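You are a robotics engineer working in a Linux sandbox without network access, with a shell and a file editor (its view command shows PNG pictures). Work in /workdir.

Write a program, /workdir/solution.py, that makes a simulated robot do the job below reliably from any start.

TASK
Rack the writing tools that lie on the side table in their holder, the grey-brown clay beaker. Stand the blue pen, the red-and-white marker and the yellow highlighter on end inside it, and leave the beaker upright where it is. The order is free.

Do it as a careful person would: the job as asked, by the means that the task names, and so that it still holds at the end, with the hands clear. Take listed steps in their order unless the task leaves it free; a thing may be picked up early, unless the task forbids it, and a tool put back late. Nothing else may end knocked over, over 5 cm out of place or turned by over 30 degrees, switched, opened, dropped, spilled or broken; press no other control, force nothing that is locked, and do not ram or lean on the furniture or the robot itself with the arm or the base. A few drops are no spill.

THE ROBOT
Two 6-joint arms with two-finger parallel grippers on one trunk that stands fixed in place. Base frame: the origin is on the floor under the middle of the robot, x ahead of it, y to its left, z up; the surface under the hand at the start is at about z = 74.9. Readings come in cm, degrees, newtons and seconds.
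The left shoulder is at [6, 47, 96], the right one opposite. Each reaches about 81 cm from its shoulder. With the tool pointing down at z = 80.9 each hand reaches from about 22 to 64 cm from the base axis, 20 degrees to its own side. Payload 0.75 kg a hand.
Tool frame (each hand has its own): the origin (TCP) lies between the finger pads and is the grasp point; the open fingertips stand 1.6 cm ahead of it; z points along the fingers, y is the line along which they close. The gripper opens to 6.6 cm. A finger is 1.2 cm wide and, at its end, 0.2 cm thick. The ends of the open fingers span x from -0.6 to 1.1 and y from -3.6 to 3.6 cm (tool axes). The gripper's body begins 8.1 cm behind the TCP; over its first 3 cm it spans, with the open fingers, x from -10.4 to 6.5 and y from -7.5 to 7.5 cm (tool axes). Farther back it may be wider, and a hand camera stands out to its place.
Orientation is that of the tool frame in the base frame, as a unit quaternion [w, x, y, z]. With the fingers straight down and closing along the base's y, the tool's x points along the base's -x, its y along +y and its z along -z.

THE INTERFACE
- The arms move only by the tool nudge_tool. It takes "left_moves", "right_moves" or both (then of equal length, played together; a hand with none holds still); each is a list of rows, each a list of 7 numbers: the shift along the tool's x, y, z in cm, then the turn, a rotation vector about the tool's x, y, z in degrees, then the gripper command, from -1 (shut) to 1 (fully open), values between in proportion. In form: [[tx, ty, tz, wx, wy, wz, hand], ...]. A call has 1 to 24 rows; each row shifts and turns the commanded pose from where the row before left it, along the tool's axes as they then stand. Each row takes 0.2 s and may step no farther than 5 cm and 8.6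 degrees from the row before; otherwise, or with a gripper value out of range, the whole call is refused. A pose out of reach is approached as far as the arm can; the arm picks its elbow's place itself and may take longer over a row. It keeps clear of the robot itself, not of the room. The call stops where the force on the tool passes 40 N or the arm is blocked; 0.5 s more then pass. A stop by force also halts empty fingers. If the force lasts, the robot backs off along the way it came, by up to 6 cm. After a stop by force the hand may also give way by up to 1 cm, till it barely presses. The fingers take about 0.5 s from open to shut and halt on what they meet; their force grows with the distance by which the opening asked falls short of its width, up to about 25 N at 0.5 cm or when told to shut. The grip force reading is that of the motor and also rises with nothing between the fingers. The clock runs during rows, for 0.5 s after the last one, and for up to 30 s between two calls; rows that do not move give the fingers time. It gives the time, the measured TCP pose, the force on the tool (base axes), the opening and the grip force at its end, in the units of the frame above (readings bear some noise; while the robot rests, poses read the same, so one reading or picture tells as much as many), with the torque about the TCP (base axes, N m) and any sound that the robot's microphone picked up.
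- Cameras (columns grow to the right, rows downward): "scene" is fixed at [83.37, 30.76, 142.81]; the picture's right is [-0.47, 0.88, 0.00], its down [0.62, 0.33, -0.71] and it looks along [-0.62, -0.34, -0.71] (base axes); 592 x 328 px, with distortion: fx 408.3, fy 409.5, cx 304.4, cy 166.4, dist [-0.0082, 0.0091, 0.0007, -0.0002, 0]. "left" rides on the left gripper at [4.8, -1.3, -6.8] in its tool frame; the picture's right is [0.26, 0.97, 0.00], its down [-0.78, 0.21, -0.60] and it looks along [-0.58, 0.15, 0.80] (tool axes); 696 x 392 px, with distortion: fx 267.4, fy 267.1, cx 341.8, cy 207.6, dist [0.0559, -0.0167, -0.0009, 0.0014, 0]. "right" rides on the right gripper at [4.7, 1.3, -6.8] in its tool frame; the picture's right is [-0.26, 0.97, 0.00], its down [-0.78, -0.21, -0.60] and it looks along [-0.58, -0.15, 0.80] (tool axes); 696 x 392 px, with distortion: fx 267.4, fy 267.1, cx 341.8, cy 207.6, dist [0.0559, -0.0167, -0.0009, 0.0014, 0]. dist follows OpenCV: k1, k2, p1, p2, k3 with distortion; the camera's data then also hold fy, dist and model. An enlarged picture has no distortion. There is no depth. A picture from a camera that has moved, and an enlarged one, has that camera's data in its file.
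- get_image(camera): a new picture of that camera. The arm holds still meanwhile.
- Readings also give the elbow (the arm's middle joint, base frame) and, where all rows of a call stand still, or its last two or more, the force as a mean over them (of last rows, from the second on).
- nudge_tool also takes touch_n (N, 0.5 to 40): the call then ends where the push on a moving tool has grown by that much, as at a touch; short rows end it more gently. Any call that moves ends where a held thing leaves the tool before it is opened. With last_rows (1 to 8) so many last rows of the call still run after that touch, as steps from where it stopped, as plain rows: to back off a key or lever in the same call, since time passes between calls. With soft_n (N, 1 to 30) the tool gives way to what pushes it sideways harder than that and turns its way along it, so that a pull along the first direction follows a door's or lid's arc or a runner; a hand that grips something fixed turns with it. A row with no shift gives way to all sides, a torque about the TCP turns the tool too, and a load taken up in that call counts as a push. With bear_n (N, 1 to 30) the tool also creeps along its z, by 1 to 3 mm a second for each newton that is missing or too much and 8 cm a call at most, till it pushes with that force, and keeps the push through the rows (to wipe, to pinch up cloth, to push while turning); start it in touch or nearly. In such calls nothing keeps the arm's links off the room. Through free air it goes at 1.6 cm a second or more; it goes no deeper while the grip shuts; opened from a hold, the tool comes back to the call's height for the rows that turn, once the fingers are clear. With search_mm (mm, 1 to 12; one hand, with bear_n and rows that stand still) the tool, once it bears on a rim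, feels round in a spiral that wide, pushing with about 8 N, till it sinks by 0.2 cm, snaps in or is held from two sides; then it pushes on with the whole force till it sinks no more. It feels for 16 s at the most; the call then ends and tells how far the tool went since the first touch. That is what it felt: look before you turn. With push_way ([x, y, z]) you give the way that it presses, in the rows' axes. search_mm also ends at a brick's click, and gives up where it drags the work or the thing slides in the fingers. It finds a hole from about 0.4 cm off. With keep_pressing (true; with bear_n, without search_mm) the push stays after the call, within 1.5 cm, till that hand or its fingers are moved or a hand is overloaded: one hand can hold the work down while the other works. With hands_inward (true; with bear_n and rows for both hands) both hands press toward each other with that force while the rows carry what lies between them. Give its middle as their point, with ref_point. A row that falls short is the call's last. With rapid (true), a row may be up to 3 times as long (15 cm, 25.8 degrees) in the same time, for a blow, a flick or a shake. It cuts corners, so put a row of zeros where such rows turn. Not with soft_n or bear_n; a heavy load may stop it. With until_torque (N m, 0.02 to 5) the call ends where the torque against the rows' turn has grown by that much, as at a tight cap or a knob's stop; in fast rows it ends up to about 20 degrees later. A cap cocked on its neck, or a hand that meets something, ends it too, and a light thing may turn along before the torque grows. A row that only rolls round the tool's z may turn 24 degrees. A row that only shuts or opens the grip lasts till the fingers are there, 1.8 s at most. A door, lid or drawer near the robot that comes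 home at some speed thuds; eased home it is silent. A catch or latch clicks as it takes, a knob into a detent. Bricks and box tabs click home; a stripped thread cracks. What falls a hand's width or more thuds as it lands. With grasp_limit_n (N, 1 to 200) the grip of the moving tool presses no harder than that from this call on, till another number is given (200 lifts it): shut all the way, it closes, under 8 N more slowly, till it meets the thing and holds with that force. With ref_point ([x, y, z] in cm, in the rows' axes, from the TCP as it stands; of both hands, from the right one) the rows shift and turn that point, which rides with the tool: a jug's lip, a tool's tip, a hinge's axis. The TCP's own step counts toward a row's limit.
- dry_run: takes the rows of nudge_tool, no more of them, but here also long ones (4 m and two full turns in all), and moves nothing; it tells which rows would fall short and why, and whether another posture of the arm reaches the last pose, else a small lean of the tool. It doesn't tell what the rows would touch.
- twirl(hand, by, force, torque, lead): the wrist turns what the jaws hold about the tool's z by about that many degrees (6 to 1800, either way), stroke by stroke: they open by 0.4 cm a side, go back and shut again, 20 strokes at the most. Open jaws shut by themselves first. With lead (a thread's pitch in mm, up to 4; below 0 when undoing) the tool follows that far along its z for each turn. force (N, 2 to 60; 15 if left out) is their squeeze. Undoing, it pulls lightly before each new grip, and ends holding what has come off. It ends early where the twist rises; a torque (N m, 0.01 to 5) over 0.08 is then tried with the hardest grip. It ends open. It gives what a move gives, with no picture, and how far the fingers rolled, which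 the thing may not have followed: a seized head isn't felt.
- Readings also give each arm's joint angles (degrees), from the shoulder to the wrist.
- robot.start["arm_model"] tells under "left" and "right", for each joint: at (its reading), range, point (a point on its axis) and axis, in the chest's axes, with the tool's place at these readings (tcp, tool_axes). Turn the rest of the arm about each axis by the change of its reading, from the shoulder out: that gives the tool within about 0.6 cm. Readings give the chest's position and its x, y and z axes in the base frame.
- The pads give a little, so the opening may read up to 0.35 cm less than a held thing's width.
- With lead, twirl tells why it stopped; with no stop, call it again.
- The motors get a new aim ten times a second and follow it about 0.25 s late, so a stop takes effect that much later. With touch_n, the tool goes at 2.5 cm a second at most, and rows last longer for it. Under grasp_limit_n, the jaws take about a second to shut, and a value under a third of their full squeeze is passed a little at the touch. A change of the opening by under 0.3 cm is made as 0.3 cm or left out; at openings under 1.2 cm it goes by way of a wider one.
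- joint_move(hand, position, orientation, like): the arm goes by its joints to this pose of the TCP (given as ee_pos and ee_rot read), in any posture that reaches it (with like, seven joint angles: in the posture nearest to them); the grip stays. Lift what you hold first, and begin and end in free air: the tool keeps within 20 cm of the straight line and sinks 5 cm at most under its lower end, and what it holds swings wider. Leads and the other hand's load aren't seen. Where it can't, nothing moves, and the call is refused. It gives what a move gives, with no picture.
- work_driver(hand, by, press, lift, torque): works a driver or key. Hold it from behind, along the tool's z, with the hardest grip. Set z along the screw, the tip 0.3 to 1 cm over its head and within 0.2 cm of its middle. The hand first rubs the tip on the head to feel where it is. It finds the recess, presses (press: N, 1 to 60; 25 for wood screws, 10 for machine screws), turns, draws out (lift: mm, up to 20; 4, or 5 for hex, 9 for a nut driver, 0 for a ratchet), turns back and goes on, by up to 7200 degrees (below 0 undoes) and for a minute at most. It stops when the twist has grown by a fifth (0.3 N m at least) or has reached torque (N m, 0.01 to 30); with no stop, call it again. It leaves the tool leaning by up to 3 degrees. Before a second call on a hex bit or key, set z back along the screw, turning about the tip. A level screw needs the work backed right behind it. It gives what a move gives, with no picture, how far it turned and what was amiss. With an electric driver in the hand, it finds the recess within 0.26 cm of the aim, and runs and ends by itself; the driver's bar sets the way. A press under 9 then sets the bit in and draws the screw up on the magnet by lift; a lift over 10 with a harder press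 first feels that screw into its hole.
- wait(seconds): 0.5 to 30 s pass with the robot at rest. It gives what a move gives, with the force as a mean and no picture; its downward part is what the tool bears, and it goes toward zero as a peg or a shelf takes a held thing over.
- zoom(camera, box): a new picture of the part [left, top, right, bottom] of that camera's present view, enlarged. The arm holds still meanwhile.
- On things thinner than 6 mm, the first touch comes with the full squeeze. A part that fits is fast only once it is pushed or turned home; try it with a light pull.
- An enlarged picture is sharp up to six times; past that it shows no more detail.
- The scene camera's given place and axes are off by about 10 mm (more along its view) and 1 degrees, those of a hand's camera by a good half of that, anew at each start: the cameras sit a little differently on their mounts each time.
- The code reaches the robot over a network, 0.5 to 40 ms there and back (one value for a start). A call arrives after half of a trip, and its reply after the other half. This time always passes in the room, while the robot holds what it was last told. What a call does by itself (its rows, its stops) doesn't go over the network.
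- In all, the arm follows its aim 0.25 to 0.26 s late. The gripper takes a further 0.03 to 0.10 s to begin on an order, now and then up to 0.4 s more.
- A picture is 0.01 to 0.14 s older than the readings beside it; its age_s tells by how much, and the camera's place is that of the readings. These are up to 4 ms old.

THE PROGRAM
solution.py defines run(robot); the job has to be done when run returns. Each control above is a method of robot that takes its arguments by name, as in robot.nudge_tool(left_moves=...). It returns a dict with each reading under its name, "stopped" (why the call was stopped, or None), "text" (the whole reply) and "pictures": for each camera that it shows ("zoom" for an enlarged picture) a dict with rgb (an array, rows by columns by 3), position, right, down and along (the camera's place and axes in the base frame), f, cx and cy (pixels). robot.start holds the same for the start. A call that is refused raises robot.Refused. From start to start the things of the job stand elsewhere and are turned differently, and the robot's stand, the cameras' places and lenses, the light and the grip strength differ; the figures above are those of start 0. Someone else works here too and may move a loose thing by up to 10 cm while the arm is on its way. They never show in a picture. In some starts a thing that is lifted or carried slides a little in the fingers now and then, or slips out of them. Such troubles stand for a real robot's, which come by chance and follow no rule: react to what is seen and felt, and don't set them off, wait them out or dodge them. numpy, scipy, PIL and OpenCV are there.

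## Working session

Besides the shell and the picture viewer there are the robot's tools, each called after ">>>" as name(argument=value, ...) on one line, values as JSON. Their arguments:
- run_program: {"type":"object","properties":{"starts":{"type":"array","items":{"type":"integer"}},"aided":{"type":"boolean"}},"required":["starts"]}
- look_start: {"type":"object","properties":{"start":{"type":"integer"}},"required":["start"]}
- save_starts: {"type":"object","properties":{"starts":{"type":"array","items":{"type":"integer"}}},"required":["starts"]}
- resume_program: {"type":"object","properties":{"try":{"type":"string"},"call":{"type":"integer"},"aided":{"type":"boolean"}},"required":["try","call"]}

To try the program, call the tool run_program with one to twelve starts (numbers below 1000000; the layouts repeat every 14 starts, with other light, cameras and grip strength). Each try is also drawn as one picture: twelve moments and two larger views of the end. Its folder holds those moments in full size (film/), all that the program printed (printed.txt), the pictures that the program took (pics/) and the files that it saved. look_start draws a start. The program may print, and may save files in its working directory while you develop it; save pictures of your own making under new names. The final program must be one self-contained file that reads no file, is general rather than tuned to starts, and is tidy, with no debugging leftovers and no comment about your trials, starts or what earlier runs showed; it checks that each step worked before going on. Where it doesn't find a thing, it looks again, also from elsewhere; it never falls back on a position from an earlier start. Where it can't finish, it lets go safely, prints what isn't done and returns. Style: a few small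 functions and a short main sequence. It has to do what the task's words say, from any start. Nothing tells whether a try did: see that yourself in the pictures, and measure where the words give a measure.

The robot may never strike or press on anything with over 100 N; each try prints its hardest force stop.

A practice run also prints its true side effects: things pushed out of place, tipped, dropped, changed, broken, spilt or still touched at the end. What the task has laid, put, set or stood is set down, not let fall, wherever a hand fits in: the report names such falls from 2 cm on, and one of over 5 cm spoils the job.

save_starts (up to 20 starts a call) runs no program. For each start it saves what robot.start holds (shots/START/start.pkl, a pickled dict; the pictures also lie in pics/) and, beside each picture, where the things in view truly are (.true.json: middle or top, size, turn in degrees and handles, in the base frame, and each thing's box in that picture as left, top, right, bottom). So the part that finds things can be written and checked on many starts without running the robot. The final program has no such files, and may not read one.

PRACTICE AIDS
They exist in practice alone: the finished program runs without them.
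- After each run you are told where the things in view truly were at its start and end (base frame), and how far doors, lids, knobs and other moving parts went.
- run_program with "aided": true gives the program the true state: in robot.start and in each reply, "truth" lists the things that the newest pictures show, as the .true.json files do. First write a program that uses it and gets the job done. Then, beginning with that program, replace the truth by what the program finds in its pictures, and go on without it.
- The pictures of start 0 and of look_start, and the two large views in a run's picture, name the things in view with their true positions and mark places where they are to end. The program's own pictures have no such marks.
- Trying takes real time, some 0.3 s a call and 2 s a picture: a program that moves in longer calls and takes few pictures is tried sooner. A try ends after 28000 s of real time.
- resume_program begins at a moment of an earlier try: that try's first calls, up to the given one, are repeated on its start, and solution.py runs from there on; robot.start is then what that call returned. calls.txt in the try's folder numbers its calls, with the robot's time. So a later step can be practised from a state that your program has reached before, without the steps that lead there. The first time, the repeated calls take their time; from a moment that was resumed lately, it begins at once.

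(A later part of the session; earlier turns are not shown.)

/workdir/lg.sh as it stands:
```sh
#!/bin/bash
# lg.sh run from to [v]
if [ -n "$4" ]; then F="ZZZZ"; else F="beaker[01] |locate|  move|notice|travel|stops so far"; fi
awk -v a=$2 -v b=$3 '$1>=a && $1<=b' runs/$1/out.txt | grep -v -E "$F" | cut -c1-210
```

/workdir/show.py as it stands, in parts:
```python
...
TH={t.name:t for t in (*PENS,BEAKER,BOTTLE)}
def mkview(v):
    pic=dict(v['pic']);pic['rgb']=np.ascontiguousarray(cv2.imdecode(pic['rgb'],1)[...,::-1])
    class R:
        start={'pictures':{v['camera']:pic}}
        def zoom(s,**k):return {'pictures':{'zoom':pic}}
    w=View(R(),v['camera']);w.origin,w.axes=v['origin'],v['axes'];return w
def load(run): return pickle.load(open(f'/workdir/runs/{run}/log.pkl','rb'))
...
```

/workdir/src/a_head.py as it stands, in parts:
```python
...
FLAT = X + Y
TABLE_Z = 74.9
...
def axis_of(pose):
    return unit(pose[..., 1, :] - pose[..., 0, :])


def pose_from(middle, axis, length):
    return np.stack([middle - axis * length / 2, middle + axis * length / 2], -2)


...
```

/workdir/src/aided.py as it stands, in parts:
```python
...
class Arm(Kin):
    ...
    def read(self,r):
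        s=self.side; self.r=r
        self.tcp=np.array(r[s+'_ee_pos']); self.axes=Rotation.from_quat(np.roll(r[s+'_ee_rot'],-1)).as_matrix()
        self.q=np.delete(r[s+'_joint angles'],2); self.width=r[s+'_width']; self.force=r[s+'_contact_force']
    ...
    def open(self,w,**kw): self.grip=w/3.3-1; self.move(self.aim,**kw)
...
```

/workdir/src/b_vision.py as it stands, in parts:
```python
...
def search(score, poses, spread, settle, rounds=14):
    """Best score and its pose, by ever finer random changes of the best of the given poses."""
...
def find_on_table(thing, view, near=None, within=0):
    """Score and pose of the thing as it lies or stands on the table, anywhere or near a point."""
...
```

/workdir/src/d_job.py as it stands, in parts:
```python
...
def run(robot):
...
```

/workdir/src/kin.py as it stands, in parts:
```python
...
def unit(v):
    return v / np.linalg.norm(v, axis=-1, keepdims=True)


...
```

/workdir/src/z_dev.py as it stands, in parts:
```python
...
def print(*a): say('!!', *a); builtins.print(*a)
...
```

```bash
cd /workdir && cat > t15.py <<'EOF'
exec(open('show.py').read().split("if __name__")[0])
from multiprocessing import Pool
def job(run):
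    L=load(run[5:]);o=[]
    for i,e in enumerate(L):
        if e['tag']=='hover' and 'shift' in e['kw']:
            w=mkview(e['views'][0]);pen=TH[e['thing']]
            t=np.array(e['truth'][{'marker':'marker pen'}.get(pen.name,pen.name)]['centre'])
            s,p=find_on_table(pen,w,t,12)
            def settle(P):
                m=P.mean(1);m[:,2]=np.clip(m[:,2],TABLE_Z-2,TABLE_Z+4)
                return pose_from(m,unit(axis_of(P)*FLAT),pen.length)
            st=np.vstack([(q[None]+axis_of(p)*np.linspace(-10,10,41)[:,None,None]+Z*dz) for q in (p,p[::-1]) for dz in (-1.5,-.7,0,.7,1.5)])
            s2,p2=search(partial(band_score,pen,w),st,.7,settle)
            o.append(f"{run[9:]} {i} {pen.name} logged {e['kw']['score']:.2f} find {s:.2f} err {(p.mean(0)-t).round(1)} | free {s2:.2f} {(p2.mean(0)-t).round(1)}")
    return o
with Pool(8) as P:
    for o in P.map(job,sorted(glob.glob('runs/013_*'))): print('\n'.join(o))
EOF
python3 t15.py 2>&1 | sort -k3,3 -s
```

```text
start1 25 highlighter logged 0.96 find 0.96 err [0.6 1.2 0. ] | free 1.00 [0.5 1.1 0.5]
start10 25 highlighter logged 0.93 find 0.93 err [-0.2  0.3  0. ] | free 0.96 [-0.3  0.3 -0.5]
start11 25 highlighter logged 0.90 find 0.90 err [0.3 0.2 0. ] | free 0.96 [ 0.2  0.1 -0.9]
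start12 26 highlighter logged 0.88 find 0.88 err [0.3 1.2 0. ] | free 0.99 [-0.1  1.  -1.8]
start13 25 highlighter logged 0.88 find 0.89 err [-0.9  0.5  0. ] | free 0.97 [-0.7  0.5 -1.1]
start14 25 highlighter logged 0.86 find 0.87 err [-0.5  0.2  0. ] | free 0.95 [-0.3  0.1 -1. ]
start3 25 highlighter logged 0.94 find 0.94 err [1.  2.4 0. ] | free 0.95 [ 1.2  2.4 -0.4]
start4 25 highlighter logged 0.98 find 0.98 err [0.4 0.2 0. ] | free 1.00 [ 0.4  0.2 -0.3]
start5 25 highlighter logged 0.87 find 0.87 err [-1.2  2.1  0. ] | free 0.92 [-1.1  2.1 -1.1]
start5 56 highlighter logged 0.87 find 0.86 err [-1.3  2.1  0. ] | free 0.94 [-1.1  2.3 -1.2]
start7 25 highlighter logged 0.78 find 0.78 err [-0.2 -1.   0. ] | free 0.96 [-0.6 -0.7 -2.5]
start8 25 highlighter logged 1.00 find 1.00 err [-0.3  0.3  0. ] | free 1.00 [-0.2  0.2 -0.2]
start8 53 highlighter logged 0.98 find 0.98 err [0.2 0.1 0. ] | free 0.98 [0.2 0.1 0. ]
start9 25 highlighter logged 0.95 find 0.96 err [ 0.4 -0.3  0. ] | free 0.96 [ 0.4 -0.3  0.1]
start1 81 marker logged 0.69 find 0.69 err [0.5 0.3 0. ] | free 0.69 [0.5 0.3 0. ]
start10 84 marker logged 0.75 find 0.74 err [-0.6  0.3  0. ] | free 0.80 [-0.8  0.3 -0.6]
start11 81 marker logged 0.48 find 0.49 err [0.6 0.9 0. ] | free 0.50 [0.6 0.9 0.2]
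start12 88 marker logged 0.60 find 0.60 err [ 0.4 -1.3  0. ] | free 0.84 [-0.  -0.9 -1.5]
start12 123 marker logged 0.63 find 0.63 err [ 0.5 -1.2  0. ] | free 0.84 [ 0.1 -0.9 -1.2]
start13 81 marker logged 0.53 find 0.53 err [-0.  -0.8  0. ] | free 0.78 [-0.2 -0.2 -1.4]
start14 83 marker logged 0.56 find 0.56 err [ 0.5 -0.3  0. ] | free 0.79 [ 0.4  0.2 -1.4]
start14 116 marker logged 0.54 find 0.55 err [-0.   0.9  0. ] | free 0.69 [ 0.1  1.3 -0.8]
start3 78 marker logged 0.67 find 0.68 err [1.9 2.1 0. ] | free 0.70 [ 2.1  2.1 -0.4]
start4 83 marker logged 0.67 find 0.66 err [-0.3 -1.3  0. ] | free 0.70 [-0.4 -1.1 -0.4]
start5 118 marker logged 0.78 find 0.78 err [0.6 0.6 0. ] | free 0.85 [0.7 0.1 0.9]
start7 78 marker logged 0.35 find 0.40 err [ 1.  -0.2  0. ] | free 0.68 [ 0.5 -1.  -2. ]
start7 193 marker logged 0.57 find 0.58 err [ 0.8 -0.9 -0.4] | free 0.68 [ 0.8 -1.4 -2.3]
start8 110 marker logged 0.75 find 0.74 err [0.1 0.5 0. ] | free 0.75 [ 0.1  0.5 -0.1]
start9 86 marker logged 0.65 find 0.65 err [0.1 0.8 0. ] | free 0.70 [ 0.1  0.9 -0.6]
start9 118 marker logged 0.55 find 0.55 err [-0.8  0.3  0. ] | free 0.71 [-0.7  0.4 -1.1]
start1 137 pen logged 0.82 find 0.81 err [-0.6  0.1  0. ] | free 0.88 [-0.1  0.2 -1.2]
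start10 141 pen logged 0.79 find 0.79 err [-0.4  0.1  0. ] | free 0.83 [-0.3 -0.1 -0.7]
start10 288 pen logged 0.85 find 0.85 err [0.5 0.8 0.1] | free 0.90 [ 0.8  0.6 -0.9]
start10 455 pen logged 0.86 find 0.86 err [0.5 0.  0.1] | free 0.87 [ 0.6  0.  -0.3]
start10 591 pen logged 0.75 find 0.75 err [-0.7 -0.2  0.1] | free 0.86 [-0.8 -0.1 -1.8]
start10 738 pen logged 0.81 find 0.81 err [ 0.4 -0.1  0.1] | free 0.88 [ 0.6  0.1 -1.3]
start11 138 pen logged 0.86 find 0.86 err [0.3 1.8 0. ] | free 0.86 [ 0.3  1.8 -0. ]
start12 183 pen logged 0.60 find 0.60 err [-0.6 -1.1  0. ] | free 0.68 [-0.8 -0.6 -1.6]
start13 137 pen logged 0.56 find 0.56 err [-0.8 -0.7  0. ] | free 0.75 [-0.2 -0.6 -2.5]
start14 173 pen logged 0.56 find 0.56 err [0.3 0.3 0. ] | free 0.70 [ 0.2 -0.5 -2.3]
start3 127 pen logged 0.68 find 0.68 err [-0.2  0.1  0. ] | free 0.74 [-0.2  0.4 -0.7]
start3 229 pen logged 0.70 find 0.70 err [0.4 1.4 0. ] | free 0.81 [ 0.5  2.  -2.3]
start4 136 pen logged 0.79 find 0.79 err [-1.2 -0.2  0. ] | free 0.83 [-1.   0.3 -1.2]
start5 184 pen logged 0.92 find 0.92 err [0.3 1.2 0. ] | free 0.92 [0.2 1.2 0.1]
start7 291 pen logged 0.67 find 0.67 err [-0.6 -0.4  0.1] | free 0.79 [-0.8 -0.4 -2.2]
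start8 163 pen logged 0.83 find 0.83 err [ 2.1 -0.3  0. ] | free 0.84 [ 2.1 -0.3 -0.1]
start8 194 pen logged 0.82 find 0.82 err [2.  0.  0.1] | free 0.83 [ 2.2  0.1 -0.8]
start9 190 pen logged 0.60 find 0.58 err [-0.4  0.5 -0.1] | free 0.64 [-0.2  0.7 -1. ]
```

```bash
cd /workdir && cp -r src src_013 && grep -B12 "beaker is not seen" runs/013_start9/out.txt | cut -c1-170; grep -E "== pick pen|lay down|pose (marker|high)|pose beaker|Setb" runs/013_start3/out.txt | cut -c1-170; ./lg.sh 013_start3 55 70 v | grep -v -E "notice|beaker[01 ]" | cut -c1-220
```

```text
  250   travel left spread 0.00 steps 12 [7.3,7.3]
  254    move left [26.3,0.6,118.3] err [-0.6,0.4,0.3] F -12.40 w 6.55 q [72,13,56,-15,80,33]
  254   #218 beaker0 beaker [left] score 0.40 TRUE-err [-2.0,-6.7,0.1]
  254   #219 beaker1 beaker [left] score 0.37 tilt 2.43 TRUE-err [2.7,-8.4,-4.1]
  254   travel left spread 0.00 steps 20 [7.3,7.3]
  259    move left [37.8,19.0,117.4] err [0.4,-0.1,-0.6] F 10.20 w 6.55 q [29,-5,83,28,74,-39]
  259   #220 beaker0 beaker [left] score 0.56 TRUE-err [-4.8,-17.5,0.1]
  259   #221 beaker1 beaker [left] score 0.44 tilt 1.73 TRUE-err [-5.6,-17.0,0.9]
  259   travel left spread 0.00 steps 20 [7.3,7.3]
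  264    move left [26.6,0.5,118.1] err [-0.3,0.3,0.1] F -13.80 w 6.55 q [72,13,57,-15,80,33]
  264   #222 beaker0 beaker [left] score 0.50 TRUE-err [12.8,-4.3,0.1]
  264   #223 beaker1 beaker [left] score 0.32 tilt 0.81 TRUE-err [10.8,-3.2,1.4]
  264 !! Setback: the beaker is not seen standing on the table.
   15   #20 pose beaker [] rel [[0.0,0.0,0.0],[0.0,0.0,9.5]] TRUE-err [-0.3,2.5,0.1] REL-err [0.0,0.0,0.0] foot 74.90
   15   #21 pose highlighter [] rel [[-19.5,1.7,0.8],[-9.2,-4.7,0.8]] TRUE-err [-0.7,2.3,0.0] REL-err [-0.5,-0.2,0.0] foot 74.90
   15   #22 pose marker [] rel [[-10.8,-9.4,0.9],[-1.6,-19.3,0.9]] TRUE-err [-0.3,2.2,0.0] REL-err [0.0,-0.3,0.0] foot 74.90
   75   #73 pose beaker [] rel [[0.0,0.0,0.0],[0.0,0.0,9.5]] TRUE-err [-0.6,1.0,0.1] REL-err [0.0,0.0,0.0] foot 74.90
   75   #75 pose highlighter [] rel [[0.1,0.6,0.9],[2.9,-0.1,12.8]] TRUE-err [-0.8,1.0,0.0] REL-err [-0.2,0.0,0.0] foot 75.50
   75   #76 pose marker [] rel [[-10.8,-9.0,0.9],[-1.6,-18.9,0.9]] TRUE-err [-0.6,1.1,0.0] REL-err [0.0,0.1,0.0] foot 74.90
  155   #122 pose beaker [] rel [[0.0,0.0,0.0],[0.0,0.0,9.5]] TRUE-err [-1.4,-0.6,0.1] REL-err [0.0,0.0,0.0] foot 74.90
  155   #124 pose highlighter [] rel [[1.1,-1.1,0.9],[2.6,0.7,12.9]] TRUE-err [-1.2,-1.0,0.1] REL-err [0.2,-0.5,0.1] foot 75.50
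  155   #125 pose marker [] rel [[-0.3,-1.5,14.2],[-1.6,0.3,0.9]] TRUE-err [-1.9,0.2,0.2] REL-err [-0.5,0.7,0.2] foot 75.60
  155 == pick pen right order 1 lean 27.00 roll 16 True 14.37
  183 !! Setback: no way into the beaker for the pen.
  202   #148 pose beaker [] rel [[0.0,0.0,0.0],[0.0,0.0,9.5]] TRUE-err [0.3,-0.7,0.1] REL-err [0.0,0.0,0.0] foot 74.90
  202   #150 pose highlighter [] rel [[1.2,0.2,0.9],[2.4,0.3,13.0]] TRUE-err [0.4,-0.7,0.2] REL-err [0.1,0.0,0.2] foot 75.50
  202   #151 pose marker [] rel [[-0.5,-1.3,14.4],[-0.7,-1.2,0.9]] TRUE-err [0.3,-0.6,0.2] REL-err [-0.1,0.1,0.2] foot 75.60
  202 !! Setback: no way into the beaker for the pen.
  217   #167 pose beaker [] rel [[0.0,0.0,0.0],[0.0,0.0,9.5]] TRUE-err [-0.4,-1.3,0.1] REL-err [0.0,0.0,0.0] foot 74.90
  217   #169 pose highlighter [] rel [[1.0,0.0,0.9],[2.6,0.4,13.0]] TRUE-err [-0.2,-1.3,0.1] REL-err [0.1,-0.1,0.1] foot 75.50
  217   #170 pose marker [] rel [[-0.4,-1.2,14.4],[-0.6,-1.2,0.9]] TRUE-err [-0.4,-1.2,0.2] REL-err [0.0,0.1,0.2] foot 75.60
  217 !! Setback: no way into the beaker for the pen.
  236   #186 pose beaker [] rel [[0.0,0.0,0.0],[0.0,0.0,9.5]] TRUE-err [-0.1,-1.1,0.1] REL-err [0.0,0.0,0.0] foot 74.90
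  236   #188 pose highlighter [] rel [[1.0,0.0,0.9],[2.6,0.3,13.0]] TRUE-err [-0.1,-1.2,0.1] REL-err [0.1,-0.1,0.1] foot 75.50
  236   #189 pose marker [] rel [[-0.5,-1.2,14.4],[-0.7,-1.2,0.9]] TRUE-err [-0.2,-1.0,0.2] REL-err [-0.1,0.1,0.2] foot 75.60
  236 !! Setback: no way into the beaker for the pen.
  247   #203 pose beaker [] rel [[0.0,0.0,0.0],[0.0,0.0,9.5]] TRUE-err [-1.7,-0.7,0.1] REL-err [0.0,0.0,0.0] foot 74.90
  247   #205 pose highlighter [] rel [[1.1,-1.0,0.9],[2.6,0.7,12.9]] TRUE-err [-1.5,-1.2,0.1] REL-err [0.2,-0.4,0.1] foot 75.50
  247   #206 pose marker [] rel [[-0.4,-1.2,14.4],[-0.7,-1.2,0.9]] TRUE-err [-1.8,-0.6,0.2] REL-err [0.0,0.1,0.2] foot 75.60
  247  lay down [[40.5,-5.7,75.4],[36.1,7.8,75.4]] 0
  276   #224 pose beaker [] rel [[0.0,0.0,0.0],[0.0,0.0,9.5]] TRUE-err [-1.4,-0.8,0.1] REL-err [0.0,0.0,0.0] foot 74.90
  276   #226 pose highlighter [] rel [[1.2,-1.2,0.9],[2.6,0.8,12.9]] TRUE-err [-1.2,-1.3,0.1] REL-err [0.2,-0.5,0.1] foot 75.50
  276   #227 pose marker [] rel [[-0.4,-1.4,14.3],[-1.6,-0.1,0.9]] TRUE-err [-1.9,-0.3,0.2] REL-err [-0.5,0.6,0.2] foot 75.60
  276 == pick pen left order -1 lean 18.00 roll 0 True 26.39
  357   #279 pose beaker [] rel [[0.0,0.0,0.0],[0.0,0.0,9.5]] TRUE-err [-0.2,-0.4,0.1] REL-err [0.0,0.0,0.0] foot 74.90
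  357   #281 pose highlighter [] rel [[1.2,-1.2,0.9],[2.5,0.6,12.9]] TRUE-err [-0.1,-1.0,0.1] REL-err [0.1,-0.6,0.1] foot 75.50
  357   #282 pose marker [] rel [[-0.6,-1.5,14.2],[-1.6,0.8,0.9]] TRUE-err [-0.8,0.5,0.1] REL-err [-0.6,1.0,0.1] foot 75.60
   55    move left [51.9,23.1,93.2] err [0.2,0.0,0.5] F 2.80 w 1.57 q [9,47,81,88,90,-122]
   55   #46 air highlighter [scene,right] support [0.77,0.94] shift [[0.0,0.0,0.1],[0.1,-0.3,0.1]] rel [[0.7,0.3,9.1],[2.8,1.3,21.1]] TRUE-err [-0.4,2.6,0.5] REL-err [-0.2,0.1,0.5] foot 83.30
   57    move left [52.0,22.9,92.2] err [0.2,0.0,0.2] F 4.00 w 1.57 q [10,48,81,88,90,-123]
   58    move left [51.9,22.9,91.6] err [0.2,-0.1,0.3] F 2.80 w 1.57 q [10,49,81,88,91,-124]
   58    move left [51.8,22.9,90.9] err [0.2,-0.2,0.4] F 3.80 w 1.57 q [10,50,81,88,91,-125]
   59    move left [51.6,23.0,89.9] err [0.1,-0.2,0.3] F 3.10 w 1.57 q [9,51,81,88,91,-126]
   60    move left [51.5,23.0,89.2] err [0.1,-0.3,0.4] F 3.40 w 1.57 q [9,52,81,88,91,-127]
   60   #51 air highlighter [scene,right] support [0.72,0.90] shift [[0.1,0.1,-0.2],[0.0,-0.2,-0.2]] rel [[0.4,0.3,4.9],[2.3,1.3,17.0]] TRUE-err [-0.5,2.6,0.6] REL-err [-0.2,0.1,0.6] foot 79.10
   62    move left [51.4,23.0,88.1] err [-0.1,-0.2,0.2] F 6.30 w 1.57 q [9,53,81,89,91,-128]
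   62    move left [51.4,23.0,87.4] err [-0.2,-0.2,0.1] F 7.40 w 1.57 q [9,55,80,89,91,-129]
   63    move left [51.6,23.0,86.6] err [-0.2,-0.2,0.1] F 8.20 w 1.57 q [9,56,79,89,91,-129]
   64    move left [51.6,23.0,85.8] err [-0.2,-0.2,0.1] F 6.90 w 1.57 q [9,57,79,89,91,-130]
   64    move left [51.9,23.1,85.7] err [0.1,-0.2,0.9] F 12.40 w 1.57 q [9,58,78,89,92,-130]
   64   bottom [[0.2,0.1,0.8],[0.3,0.0,0.8]]
   64   #52 release highlighter [scene,right] rel [[2.7,1.6,13.4],[0.7,0.2,1.5]] TRUE-err [-0.5,2.6,0.7] REL-err [-0.1,0.1,0.8] foot 75.50
   65    move left [51.8,23.1,85.6] err [0.0,-0.1,-0.7] F -6.50 w 1.57 q [9,58,78,89,92,-130]
   67    move left [51.8,23.1,85.7] err [0.0,-0.1,-0.7] F -5.40 w 2.86 q [9,58,78,90,92,-129]
   68    move left [52.9,23.8,92.4] err [-0.3,-0.2,-1.9] F -6.50 w 2.87 q [8,50,78,89,92,-120]
   68   #53 left highlighter [scene,right] TRUE-err [-0.3,3.1,0.7]
   69    move left [53.8,27.7,96.4] err [-0.1,-0.2,-1.8] F -7.30 w 2.87 q [4,46,77,87,96,-115]
   69   travel left spread 0.00 steps 18 [7.3,7.3]
```

```bash
cd /workdir && cat build.sh && cat ed.py && cat src/a_head.py && cat src/b_vision.py
```

```text
#!/bin/bash
cd /workdir
if [ "$1" = final ]; then cat src/[a-e]_*.py | grep -v '# dev$' > solution.py; else cat src/[a-e]_*.py src/z_dev.py > solution.py; fi
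python3 -m py_compile solution.py && wc -l solution.py
import re
def sub(path, old, new):
    path='/workdir/src/'+path
    s=open(path).read()
    assert s.count(old)==1,(path,old[:60],s.count(old))
    open(path,'w').write(s.replace(old,new))
def func(path,name,new,indent=''):
    path='/workdir/src/'+path
    s=open(path).read()
    a=s.index(f'\n{indent}def {name}(')+1
    rest=s[a:].split('\n')
    n=1
    while n<len(rest) and (rest[n]=='' or rest[n].startswith(indent+' ')): n+=1
    while rest[n-1]=='' : n-=1
    old='\n'.join(rest[:n])
    if not new: old=old+('\n\n' if indent else '\n\n\n')
    assert s.count(old)==1
    open(path,'w').write(s.replace(old,new.strip('\n')))
A,B,C,D='a_head.py','b_vision.py','c_arm.py','d_job.py'
"""Stands the highlighter, the marker and the pen in the clay beaker.

One hand takes a pen near an end, turns it upright and lowers it into a free part of the beaker,
while the scene camera and the other hand's camera measure its tip against the rim.
Lengths are in cm and angles in degrees. A thing's pose is the pair of end points of its axis.
"""
import itertools
from collections import Counter
from contextlib import contextmanager
from dataclasses import dataclass
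from functools import partial

import cv2
import numpy as np
from scipy.spatial.transform import Rotation

X, Y, Z = np.eye(3)
FLAT = X + Y
TABLE_Z = 74.9
DECK_X, DECK_Z = 18.5, 85.0  # front and top of the space kept free around the robot's own deck
WORK_AREA = np.array([[19.0, -42.0], [82.0, 42.0]])
RNG = np.random.default_rng(0)


@dataclass(frozen=True)
class Thing:
    """A round thing. Its bands are (colour, from, to, radius, weight) along its axis."""
    name: str
    length: float
    radius: float
    bands: tuple = ()
    hold: float = 0  # how far from an end it is gripped


HIGHLIGHTER = Thing("highlighter", 12.2, 0.82, (("yellow", 0.8, 7.7, 0.8, 1), ("yellow", 8.05, 12.2, 0.8, 1)), 2.0)
MARKER = Thing("marker", 13.5, 0.9, (("red", 0, 0.75, 0.85, 2.5), ("pale", 0.75, 8.6, 0.85, 0.25),
                                     ("red", 8.8, 13.5, 0.9, 1)), 2.6)
PEN = Thing("pen", 14.2, 0.52, (("blue", 0.9, 9.45, 0.52, 1), ("dark", 9.45, 12.9, 0.52, 0.7)), 3.3)
BEAKER = Thing("beaker", 9.5, 3.65)
BOTTLE = Thing("bottle", 27.0, 3.4, (("green", 0.5, 9.5, 3.4, 1), ("green", 19, 25, 1.4, 0.6)))
PENS = (HIGHLIGHTER, MARKER, PEN)
RIM_Z, MOUTH_RADIUS = TABLE_Z + BEAKER.length, 3.26
FLOOR_Z, FLOOR_RADIUS = TABLE_Z + 0.7, 2.7


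class Retry(Exception):
    """A step did not work."""


@contextmanager
def carrying_on():
    try:
        yield
    except Retry as trouble:
        print(f"Setback: {trouble}.")


def best_of(options, complaint=""):
    """The (score, option) pair with the highest score; raises Retry if there is none."""
    best = max(options, key=lambda option: option[0], default=None)
    if best is None:
        raise Retry(complaint)
    return best


# ---------------------------------------------------------------- geometry

def norm(v):
    return np.linalg.norm(v, axis=-1)


def unit(v):
    return v / (norm(v)[..., None] + 1e-12)


def angle(a, b):
    return np.degrees(np.arccos(np.clip((unit(a) * unit(b)).sum(-1), -1, 1)))


def turn(axis, degrees):
    return cv2.Rodrigues(axis * np.radians(degrees))[0]


def twist(start, end):
    """The rotation vector, in the axes start, that turns them into the axes end."""
    return Rotation.from_matrix(start.T @ end).as_rotvec(degrees=True)


def swing(a, b):
    """The least rotation that takes the direction a to b."""
    return turn(unit(np.cross(a, b)), angle(a, b))


def heading(degrees):
    a = np.radians(degrees)
    return np.stack([np.cos(a), np.sin(a), 0 * a], -1)


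def frame(x, toward_y):
    """Axes (as columns) with the first along x and the second as near to toward_y as can be."""
    z = unit(np.cross(x, toward_y))
    return np.column_stack([unit(x), np.cross(z, unit(x)), z])


def axis_of(pose):
    return unit(pose[..., 1, :] - pose[..., 0, :])


def pose_from(middle, axis, length):
    return np.stack([middle - axis * length / 2, middle + axis * length / 2], -2)


def at_height(point, direction, z):
    """Where the line through the point meets the level z."""
    return point + direction * ((z - point[..., 2]) / (direction[..., 2] + 1e-9))[..., None]


def to_segment(points, pose):
    start, span = pose[0], pose[1] - pose[0]
    share = np.clip((points - start) @ span / (span @ span), 0, 1)
    return norm(points - start - share[..., None] * span)


def to_column(points, foot, radius, height):
    aside, above = norm((points - foot) * FLAT) - radius, points[..., 2] - foot[2] - height
    return np.hypot(np.maximum(aside, 0), np.maximum(above, 0)) + np.minimum(np.maximum(aside, above), 0)


# ---------------------------------------------------------------- vision

def ramp(value, low, high):
    return np.clip((value - low) / (high - low), 0, 1)


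def colour_maps(rgb, blur):
    """How much each pixel is of each colour, judged against the pale table top."""
    smooth = cv2.GaussianBlur(rgb.astype(np.float32), (0, 0), blur)
    grey = smooth.mean(2)
    low, high = np.percentile(grey, [75, 95])
    table = np.median(smooth[(grey >= low) & (grey <= high)], axis=0)
    r, g, b = np.log(smooth / table + 0.04).transpose(2, 0, 1)
    light = (r + g + b) / 3
    return {"red": ramp(r - g + np.minimum(b - g, 0), 0.15, 0.6),
            "yellow": ramp(g - b - 1.5 * np.abs(r - g), 0.12, 0.5),
            "blue": ramp(np.minimum(b - r, 1.6 * (b - g)), 0.18, 0.55),
            "green": ramp(np.minimum(2 * g - r - b, 2 * (g - r)), 0.06, 0.17),
            "dark": ramp(-light, 0.5, 1.1),
            "pale": ramp(light, -1.5, -0.7) * ramp(np.abs(r - b), 0.6, 0.35),
            "light": light,
            "clay": 3 * np.clip(r - g, -0.15, 0.1) - light}


class View:
    """An undistorted picture with the place and the axes (as rows) of its camera."""

    def __init__(self, robot, camera, box=None):
        self.robot, self.camera = robot, camera
        whole = [0, 0, *robot.start["pictures"][camera]["rgb"].shape[1::-1]]
        picture = robot.zoom(camera=camera, box=box or whole)["pictures"]["zoom"]
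        self.origin = np.array(picture["position"], float)
        self.axes = np.array([picture[k] for k in ("right", "down", "along")], float)
        self.focal, self.centre = picture["f"], np.array([picture["cx"], picture["cy"]])
        self.size = np.array(picture["rgb"].shape[1::-1])
        self.maps = colour_maps(picture["rgb"], 0.5 + self.focal / 1500)
        self.picture = picture  # dev

    def project(self, points):
        local = (points - self.origin) @ self.axes.T
        return local[..., :2] / np.maximum(local[..., 2:], 0.1) * self.focal + self.centre

    def rays(self, pixels):
        return np.column_stack([(pixels - self.centre) / self.focal, np.ones(len(pixels))]) @ self.axes

    def sample(self, colour, points):
        """The colour map at the points; nan outside the picture."""
        pixels = self.project(points).astype(np.float32).reshape(len(points), -1, 2)
        values = cv2.remap(self.maps[colour], pixels, None, cv2.INTER_LINEAR, borderValue=np.nan)
        return values.reshape(points.shape[:-1])

    def closer(self, point, radius):
        """A new, enlarged picture of what lies around the point, with this view's camera pose."""
        middle = np.clip(self.project(point), 0, self.size)
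        half = max(20, self.focal * radius / norm(point - self.origin))
        box = np.clip([middle - half, middle + half], 0, self.size - 1)
        view = View(self.robot, self.camera, box.astype(int).ravel().tolist())
        view.origin, view.axes = self.origin, self.axes
        return view


def probe_points(view, poses, probes):
    """Places probes, given as (along the axis, aside, toward the camera), on each of the poses."""
    along = axis_of(poses)
    aside = unit(np.cross(along, view.origin - poses[:, 0]))
    points = poses[:, :1] + probes.reshape(-1, 3) @ np.stack([along, aside, np.cross(aside, along)], 1)
    return points.reshape(len(poses), *probes.shape)


def band_score(thing, view, poses, beaker=None, floor=-1):
    """How well the thing's bands stand out from what is around them: about 1 at best.

    Parts inside the beaker count only where they show in its mouth; with floor 0, hidden parts cost nothing.
    """
    across = np.array([-1.3, -0.72, 0, 0.72, 1.3])
    facing = (axis_of(poses) * unit(view.origin - poses.mean(1))).sum(1, keepdims=True)
    score = 0
    for colour, start, end, radius, weight in thing.bands:
        count = int((end - start) / 0.55) + 2
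        along = np.r_[start - 0.2, np.linspace(start + 0.15, end - 0.15, count), end + 0.2]
        probes = np.broadcast_arrays(along[:, None], across * radius, np.sqrt(ramp(across ** 2, 1, 0)) * radius)
        points = probe_points(view, poses, np.stack(probes, -1))
        values = view.sample(colour, points)
        contrast = values[..., 1:4].mean(-1) - values[..., ::4].mean(-1)
        contrast[(along - thing.length / 2) * np.sign(facing) > thing.length / 2] = np.nan
        if beaker is not None:
            spots = points[:, :, 2]
            off_mouth = norm((at_height(spots, view.origin - spots, RIM_Z) - beaker[0]) * FLAT) > MOUTH_RADIUS
            contrast[(spots[..., 2] < RIM_Z) & off_mouth] = np.nan
        score += weight * np.nansum(np.maximum(contrast[:, 1:-1] - 0.2, floor), 1) * (end - start) / count
        score -= weight * np.nansum(np.maximum(contrast[:, [0, -1]], 0), 1) * min(0.5, (end - start) / 4)
    best = 0.8 * sum(weight * (end - start) for _, start, end, _, weight in thing.bands)
    return score / best * ramp(np.abs(facing[:, 0]), 1, 0.85)


def beaker_score(view, poses, step):
    """How well the beaker's outline and its dark mouth show, compared a step to each side of their edges."""
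    def ring(radius, degrees, height=BEAKER.length):
        return radius * heading(degrees)[:, ::-1] + height * X

    def outline(grow):
        heights = np.linspace(1.2, 9, 10)
        side = np.column_stack([heights, np.interp(heights, [0, 9.5], [3.1, BEAKER.radius]) + grow, 0 * heights])
        return np.vstack([side, side * [1, -1, 1], ring(3.0 + grow, np.arange(-50, 51, 20), 0.1),
                          ring(BEAKER.radius + grow, np.arange(90, 271, 15)),
                          ring(MOUTH_RADIUS + min(grow, 0.25), np.arange(0, 360, 10))])

    def sample(colour, probes):
        return view.sample(colour, probe_points(view, poses, probes))

    edges = np.tanh((sample("clay", outline(-step)) - sample("clay", outline(step))) / 0.25)
    mouth = sample("light", np.vstack([ring(r, np.arange(0, 360, 30)) for r in (1.2, 2.4)]))
    wall = sample("light", ring(3.5, np.arange(-50, 51, 25), 7))
    depth = np.median(wall, 1) - np.percentile(mouth, 20, 1)
    return np.nan_to_num(edges).mean(1) * ramp(np.nan_to_num(depth), 0, 0.45)


def search(score, poses, spread, settle, rounds=14):
    """Best score and its pose, by ever finer random changes of the best of the given poses."""
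    for spread in spread * 0.75 ** np.arange(rounds):
        poses = settle(poses)
        scores = score(poses)
        best = poses[np.argsort(-scores)[:16]]
        changes = RNG.normal(size=(16, len(best), 2, 3)) * RNG.random((16, len(best), 2, 1))
        changes += RNG.normal(size=(16, len(best), 1, 3)) * RNG.random((16, len(best), 1, 1))
        poses = np.vstack([best, *(best + spread * changes), *(best + 0.6 * (best[:4, None] - RNG.permutation(best)))])
    return scores.max(), best[0]


def rigid(thing, poses):
    return pose_from(poses.mean(1), axis_of(poses), thing.length)


def resting(thing, poses):
    """The nearest poses in which the thing lies or stands on the table."""
    lying = thing in PENS
    middle = poses.mean(1) * FLAT + Z * (TABLE_Z + (thing.radius if lying else thing.length / 2))
    return pose_from(middle, unit(axis_of(poses) * FLAT) if lying else Z, thing.length)


def table_score(thing, view, poses):
    return beaker_score(view, poses, 0.4) if thing is BEAKER else band_score(thing, view, poses)


def find_on_table(thing, view, near=None, within=0):
    """Score and pose of the thing as it lies or stands on the table, anywhere or near a point."""
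    score, settle = partial(table_score, thing, view), partial(resting, thing)
    colour = thing.bands[0][0] if thing.bands else "dark"
    height = {BEAKER: BEAKER.length, BOTTLE: 4}.get(thing, thing.radius)
    spots = at_height(view.origin, view.rays(np.argwhere(view.maps[colour] > 0.5)[:, ::-1]), TABLE_Z + height)
    low, high = WORK_AREA if near is None else (near[:2] - within, near[:2] + within)
    spots = spots[np.all((spots[:, :2] > low) & (spots[:, :2] < high), 1)]
    if len(spots) < 5:
        return 0, None
    spots = np.unique(np.round(spots / 0.5), axis=0) * 0.5
    if thing not in PENS:
        return search(score, pose_from(spots, Z, thing.length), 1.0, settle)
    axes = heading(RNG.uniform(0, 360, 5000))
    middles = RNG.choice(spots, 5000) + axes * RNG.uniform(-0.5, 0.5, (5000, 1)) * thing.length
    value, pose = search(score, pose_from(middles, axes, thing.length), 1.0, settle)
    turned = pose[::-1] + axis_of(pose) * np.linspace(-10, 10, 60)[:, None, None]
    return best_of([(value, pose), search(score, turned, 0.5, settle)])


def track_on_table(pen, view, last):
    """Score and pose of a lying pen near its last pose, from a view that may show only one end."""
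    def score(poses):
        strain = (norm(poses.mean(1) - last.mean(0)) / 3) ** 2 + (angle(axis_of(poses), axis_of(last)) / 6) ** 2
        return band_score(pen, view, poses) - 0.03 * strain

    return search(score, last + RNG.uniform(-3, 3, (3000, 1, 3)), 0.8, partial(resting, pen))


def find_closely(thing, view):
    """Finds the thing on the table in a whole picture, then once more in an enlarged one."""
    _, pose = find_on_table(thing, view)
    if pose is None:
        return 0, None
    middle = pose.mean(0)
    return find_on_table(thing, view.closer(middle, thing.length / 2 + 3), middle, 9)


def view_beaker(robot, camera, near):
    """Whole and close view, levelled by the beaker's axis, and where they have its foot; None if it isn't seen."""
    def score(step, poses):
        return beaker_score(close, poses, step) - (angle(axis_of(poses), Z) / (10 if camera == "scene" else 50)) ** 2

    whole = View(robot, camera)
    value, pose = find_on_table(BEAKER, whole, near, 18)
    note("beaker0", [whole], BEAKER, pose, score=value)  # dev
    if value < 0.35:
        return None
    close = whole.closer(pose[1] - Z, 11)
    for step in (0.35, 0.12):
        starts = pose + unit(pose[1] - close.origin) * np.linspace(-6, 6, 50)[:, None, None]
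        value, pose = search(partial(score, step), starts, 3 * step, partial(rigid, BEAKER))
    note("beaker1", [close], BEAKER, pose, score=value, tilt=angle(axis_of(pose), Z))  # dev
    if value < 0.45:
        return None
    level = swing(axis_of(pose), Z)
    whole.axes = close.axes = close.axes @ level.T
    return whole, close, close.origin + level @ (pose[0] - close.origin)


def find_in_hand(pen, views, beaker, expected, doubts):
    """Pose of a held pen from several views, given how far each end may lie from where it is expected."""
    def score(poses):
        strain = ((norm(poses - expected) / doubts) ** 2).sum(1)
        return sum(band_score(pen, view, poses, beaker) for view in views) - 0.05 * np.log1p(strain)

    starts = expected + max(doubts) * (RNG.normal(size=(6000, 1, 3)) + RNG.normal(size=(6000, 2, 3)) / 3)
    _, pose = best_of(search(score, part, 1.5, partial(rigid, pen), 16) for part in np.split(starts, 3))
    support = sorted(band_score(pen, view, pose[None], beaker, floor=0)[0] for view in views)
    note("air", views, pen, pose, support=support, shift=pose - expected, rel=pose - beaker[0])  # dev
    if support[-2] < 0.05 or support[-1] < 0.25:
        raise Retry(f"the {pen.name} is not seen in the hand")
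    return pose


def find_in_beaker(pen, views, beaker, last):
    """The summed support of the views for the pen's likeliest pose standing in the beaker, and that pose."""
    def inside(points, radius):
        off = (points - beaker[0]) * FLAT
        return beaker[0] * FLAT + unit(off) * np.minimum(norm(off), radius - pen.radius)[:, None]

    def settle(poses):
        foot = inside(poses[:, 0], FLOOR_RADIUS) + Z * (FLOOR_Z + 0.2)
        axis = unit(inside(at_height(foot, poses[:, 1] - foot, RIM_Z), MOUTH_RADIUS) + Z * RIM_Z - foot)
        return np.stack([foot, foot + axis * pen.length], 1)

    def stand(order):
        def score(poses):
            strain = 0 if last is None else np.minimum(norm(poses[:, 0] - last[::order][0]), 4)
            return sum(band_score(pen, view, poses[:, ::order], beaker) for view in views) - 0.03 * strain

        value, pose = search(score, beaker + RNG.uniform(-3, 3, (2500, 2, 3)) * FLAT, 1.0, settle)
        return value, pose[::order]

    _, pose = best_of([stand(1), stand(-1)])
    support = [band_score(pen, view, pose[None], beaker, floor=0)[0] for view in views]
    note("racked", views, pen, pose, support=support, rel=pose - beaker[0])  # dev
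    return sum(support), pose


def camera_offset(shut, opened, tcp, axes):
    """Score of the shut fingertips as found, and how far (tool axes) the camera then sits from where it is read."""
    tip = np.array([0.65, 0, 1.6])
    edges = tcp + np.vstack(np.linspace([tip, tip], tip + [[0.3, -0.68, -1.5], [0.3, 0.68, -1.5]], 16)) @ axes.T
    _, aside, inward = frame(tcp + axes @ tip - shut.origin, axes[:, 1]).T
    steps = np.arange(-1.8, 1.8, 0.05)
    shifts = np.array([a * aside + b * inward for a in steps for b in steps])
    shut.maps["finger"] = ramp(opened.maps["light"] - shut.maps["light"], 0.08, 0.3)
    score = sum(np.sign(depth) * shut.sample("finger", shifts[:, None] + edges + depth * inward).mean(1) / 2
                for depth in (-0.15, -0.04, 0.04, 0.15))
    note("fingers", [shut], None, edges + shifts[np.nanargmax(score)], score=np.nanmax(score), off=shifts[np.nanargmax(score)] @ axes)  # dev
    return np.nanmax(score), -shifts[np.nanargmax(score)] @ axes
```

```bash
cd /workdir && cat src/c_arm.py
```

```text
# ---------------------------------------------------------------- arms

UPPER_ARM, FOREARM, HAND, ELBOW_BEND = 30.59, 30.0, 19.97, 11.3
JOINT_LOW, JOINT_HIGH = np.array([[-100, -90, 41, -160, 16, -156], [100, 66, 165, 160, 112, 156]])
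JOINT_RESERVE = np.array([20, 3.5, 8, 14, 11, 18])  # beyond those limits, kept for corrections
CAMERA = np.array([4.8, 0, -6.8])
# The hand's shape as balls (x, y, z, radius) in the tool frame; a finger's y counts from its pad.
FINGER_BALLS = np.array([(0, 0.1, 0.9, 0.7), (0, 0.3, -0.6, 1.2), (0, 0.6, -2.6, 1.9),
                         (1.5, 1.5, -5, 1.6), (-1.5, 1.5, -5, 1.6), (0, 1.5, -7, 2.2)])
PALM_BALLS = np.array([(x, y, -9.8, 1.9) for x in (-1.3, 1.3) for y in (-6, -3, 0, 3, 6)]
                      + [(-8, 0, -10.8, 3), (-4, 0, -12.5, 2), (5.2, 0, -7.4, 1.9),
                         (0, 0, -13.5, 3), (0, 0, -17, 3), (0, 0, -20, 3.3)])


@dataclass
class Grip:
    """A pen in a hand: its pose in the tool frame, gripped end first, and the order (1 or -1) of those ends."""
    pen: Thing
    pose: np.ndarray
    order: int

    def hand_pose(self, target, closing):
        """TCP and tool axes that put the pen at the target pose, the fingers closing along about that direction."""
        axes = frame(axis_of(target), closing) @ frame(axis_of(self.pose), Y).T
        return target[1] - axes @ self.pose[1], axes


class Arm:
    """Kinematics, readings and commanded pose (aim) of one arm."""

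    def __init__(self, robot, side):
        self.robot, self.side, self.sign = robot, side, 1 if side == "right" else -1
        self.shoulder = np.add(robot.start["chest position"], robot.start["arm_model"][side]["point"][1])
        self.offset = np.zeros(3)  # from where the hand is read to where it is seen
        self.trail = 0.6 * Z  # from the aim to where the soft joints come to rest
        self.mount = (0.65, np.zeros(3))  # the best result of camera_offset
        self.grip, self.other, self.opening = None, None, 6.6
        self.read(robot.start, halted=True)

    def read(self, reply, halted):
        self.tcp = reply[f"{self.side}_ee_pos"] + self.offset
        self.axes = Rotation.from_quat(np.roll(reply[f"{self.side}_ee_rot"], -1)).as_matrix()
        self.joints = np.delete(reply[f"{self.side}_joint angles"], 2)
        self.width, self.push = reply[f"{self.side}_width"], reply[f"{self.side}_contact_force"][2]
        if halted:
            self.aim, self.aim_axes = self.tcp, self.axes

    def look(self):
        view = View(self.robot, self.side)
        view.origin += self.offset + self.axes @ self.mount[1]
        return view

    def find_camera(self):
        """Shuts and opens the fingers before the hand's camera to learn how it sits, unless that is well known."""
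        if self.mount[0] < 0.85:
            self.set_opening(0, 4)
            shut = View(self.robot, self.side)
            self.set_opening(6.6)
            self.mount = best_of([self.mount, camera_offset(shut, View(self.robot, self.side), self.tcp, self.axes)])

    def correct(self, shift):
        """Takes the whole arm to stand so far from where it was thought to."""
        self.offset, self.shoulder, self.tcp, self.aim = np.add([self.offset, self.shoulder, self.tcp, self.aim], shift)

    def forward(self, q):
        """TCP, tool axes and elbow at the joint angles q."""
        waist = turn(Z, self.sign * q[0])
        elbow = self.shoulder + waist @ turn(Y, q[1] + ELBOW_BEND) @ Z * UPPER_ARM
        forearm = waist @ turn(Y, q[1] + q[2])
        axes = forearm @ turn(Z, self.sign * q[3]) @ turn(Y, q[4]) @ turn(Z, self.sign * q[5])
        return elbow + forearm[:, 2] * FOREARM + axes[:, 2] * HAND, axes, elbow

    def inverse(self, tcp, axes, spare=0):
        """Joint angles for the pose that keep so many degrees from their limits, or None."""
        wrist = tcp - HAND * axes[:, 2] - self.shoulder
        reach = norm(wrist)
        if not 10 < reach < UPPER_ARM + FOREARM:
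            return None
        bearing, slope = np.degrees(np.arctan2(wrist[1], wrist[0])), angle(wrist, Z)
        at_shoulder, at_wrist = (np.degrees(np.arccos((reach ** 2 + a ** 2 - b ** 2) / (2 * reach * a)))
                                 for a, b in ((UPPER_ARM, FOREARM), (FOREARM, UPPER_ARM)))
        rest = (turn(Z, bearing) @ turn(Y, slope + at_wrist)).T @ axes
        roll, spin = np.degrees(np.arctan2([rest[1, 2], rest[2, 1]], [rest[0, 2], -rest[2, 0]]))
        q = np.array([self.sign * bearing, slope - at_shoulder - ELBOW_BEND, at_shoulder + at_wrist + ELBOW_BEND,
                      self.sign * roll, angle(rest[:, 2], Z), self.sign * spin])
        return q if np.all((q > JOINT_LOW + spare) & (q < JOINT_HIGH - spare)) else None

    def balls(self, q, opening):
        """Middles and radii of balls that fill the fingers (first), the hand and the arm."""
        tcp, axes, elbow = self.forward(q)
        finger = FINGER_BALLS + [0, opening / 2, 0, 0]
        hand = np.vstack([finger, finger * [1, -1, 1, 1], PALM_BALLS])
        links = np.vstack(np.linspace([self.shoulder, tcp - HAND * axes[:, 2]], elbow, 8))
        return np.vstack([tcp + hand[:, :3] @ axes.T, links]), np.r_[hand[:, 3], np.full(len(links), 3.2)]

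    def held_pose(self):
        return self.tcp + self.grip.pose @ self.axes.T

    def play(self, steps):
        """Moves the aim by up to 24 short steps; raises Retry if the arm is stopped or loses what it holds."""
        rows = []
        for tcp, axes in steps:
            rows.append([*((tcp - self.aim) @ self.aim_axes), *twist(self.aim_axes, axes), self.opening / 3.3 - 1])
            self.aim, self.aim_axes = tcp, axes
        reply = self.robot.nudge_tool(**{f"{self.side}_moves": np.array(rows).tolist()})
        trouble = reply["stopped"] or ("now the measured" in reply["text"] and "the arm fell short")
        for arm in (self, self.other):
            arm.read(reply, halted=trouble)
        if self.grip and (self.width < 0.8 * self.grip.pen.radius or "left the tool" in reply["text"]):
            trouble, self.grip = f"the {self.grip.pen.name} slipped out", None
        if trouble:
            raise Retry(trouble)

    def follow(self, poses):
        """Moves the aim through the poses."""
        steps = []
        for (start, start_axes), (tcp, axes) in zip([(self.aim, self.aim_axes), *poses], poses):
            rotation = twist(start_axes, axes)
            shares = np.linspace(0, 1, int(max(norm(tcp - start) / (2 if self.grip else 3), norm(rotation) / 8)) + 2)[1:]
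            steps += [(start + share * (tcp - start), start_axes @ turn(rotation, share)) for share in shares]
        for first in range(0, len(steps), 24):
            self.play(steps[first:first + 24])
        say("   move", self.side, self.tcp, "err", self.tcp - self.aim, "F", self.push, "w", self.width, "q", self.joints.round().astype(int).tolist())  # dev

    def move(self, tcp, axes=None):
        axes = self.aim_axes if axes is None else axes
        if self.inverse(tcp, axes, -JOINT_RESERVE) is None:
            raise Retry("a pose is out of reach")
        self.follow([(tcp, axes)])

    def steer(self, tcp, axes, drop=0):
        """Moves down to the pose, making up for the way that the soft joints trail the aim.

        The hand sags on a level move, so any shift to the side is made drop cm higher up.
        """
        self.trail = self.trail + 0.7 * (self.tcp - self.aim - self.trail) * (FLAT + Z * (3 < self.push < 8))
        if drop:
            self.move(self.within_reach(tcp - self.trail, drop * Z, axes), axes)
        self.move(tcp - self.trail, axes)

    def lower(self, tcp, axes, step):
        """Goes down to the pose step by step. Returns False as soon as something holds the hand up."""
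        def resistance():
            return 5 * (self.tcp[2] - self.aim[2]) + max(self.push, 5)

        free = np.inf
        for point in np.linspace(self.tcp, tcp, int(abs(self.tcp[2] - tcp[2]) / step) + 2)[1:]:
            if self.push > 3:
                free = min(free, resistance())
            self.steer(point, axes)
            if resistance() > free + 8:
                return False
        return True

    def ease_off(self, lift):
        """Takes the push off what the hand has come down on."""
        self.move(self.aim * FLAT + (self.tcp[2] - self.trail[2] + lift) * Z)

    def set_opening(self, opening, rows=2):
        self.opening = opening
        self.follow([(self.aim, self.aim_axes)] * rows)

    def within_reach(self, tcp, up, axes):
        """The point so far up from tcp, lowered or drawn toward the shoulder as far as the reach demands."""
        inward = unit((self.shoulder - tcp) * FLAT)
        points = (tcp + share * up + back * inward for share in (1, 0.7, 0.4) for back in (0, 0.5, 1, 2, 4))
        return next((point for point in points if self.inverse(point, axes, -JOINT_RESERVE / 2) is not None), tcp)

    def rise(self, height, direction=Z):
        self.move(self.within_reach(self.aim, height * direction, self.aim_axes))
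```

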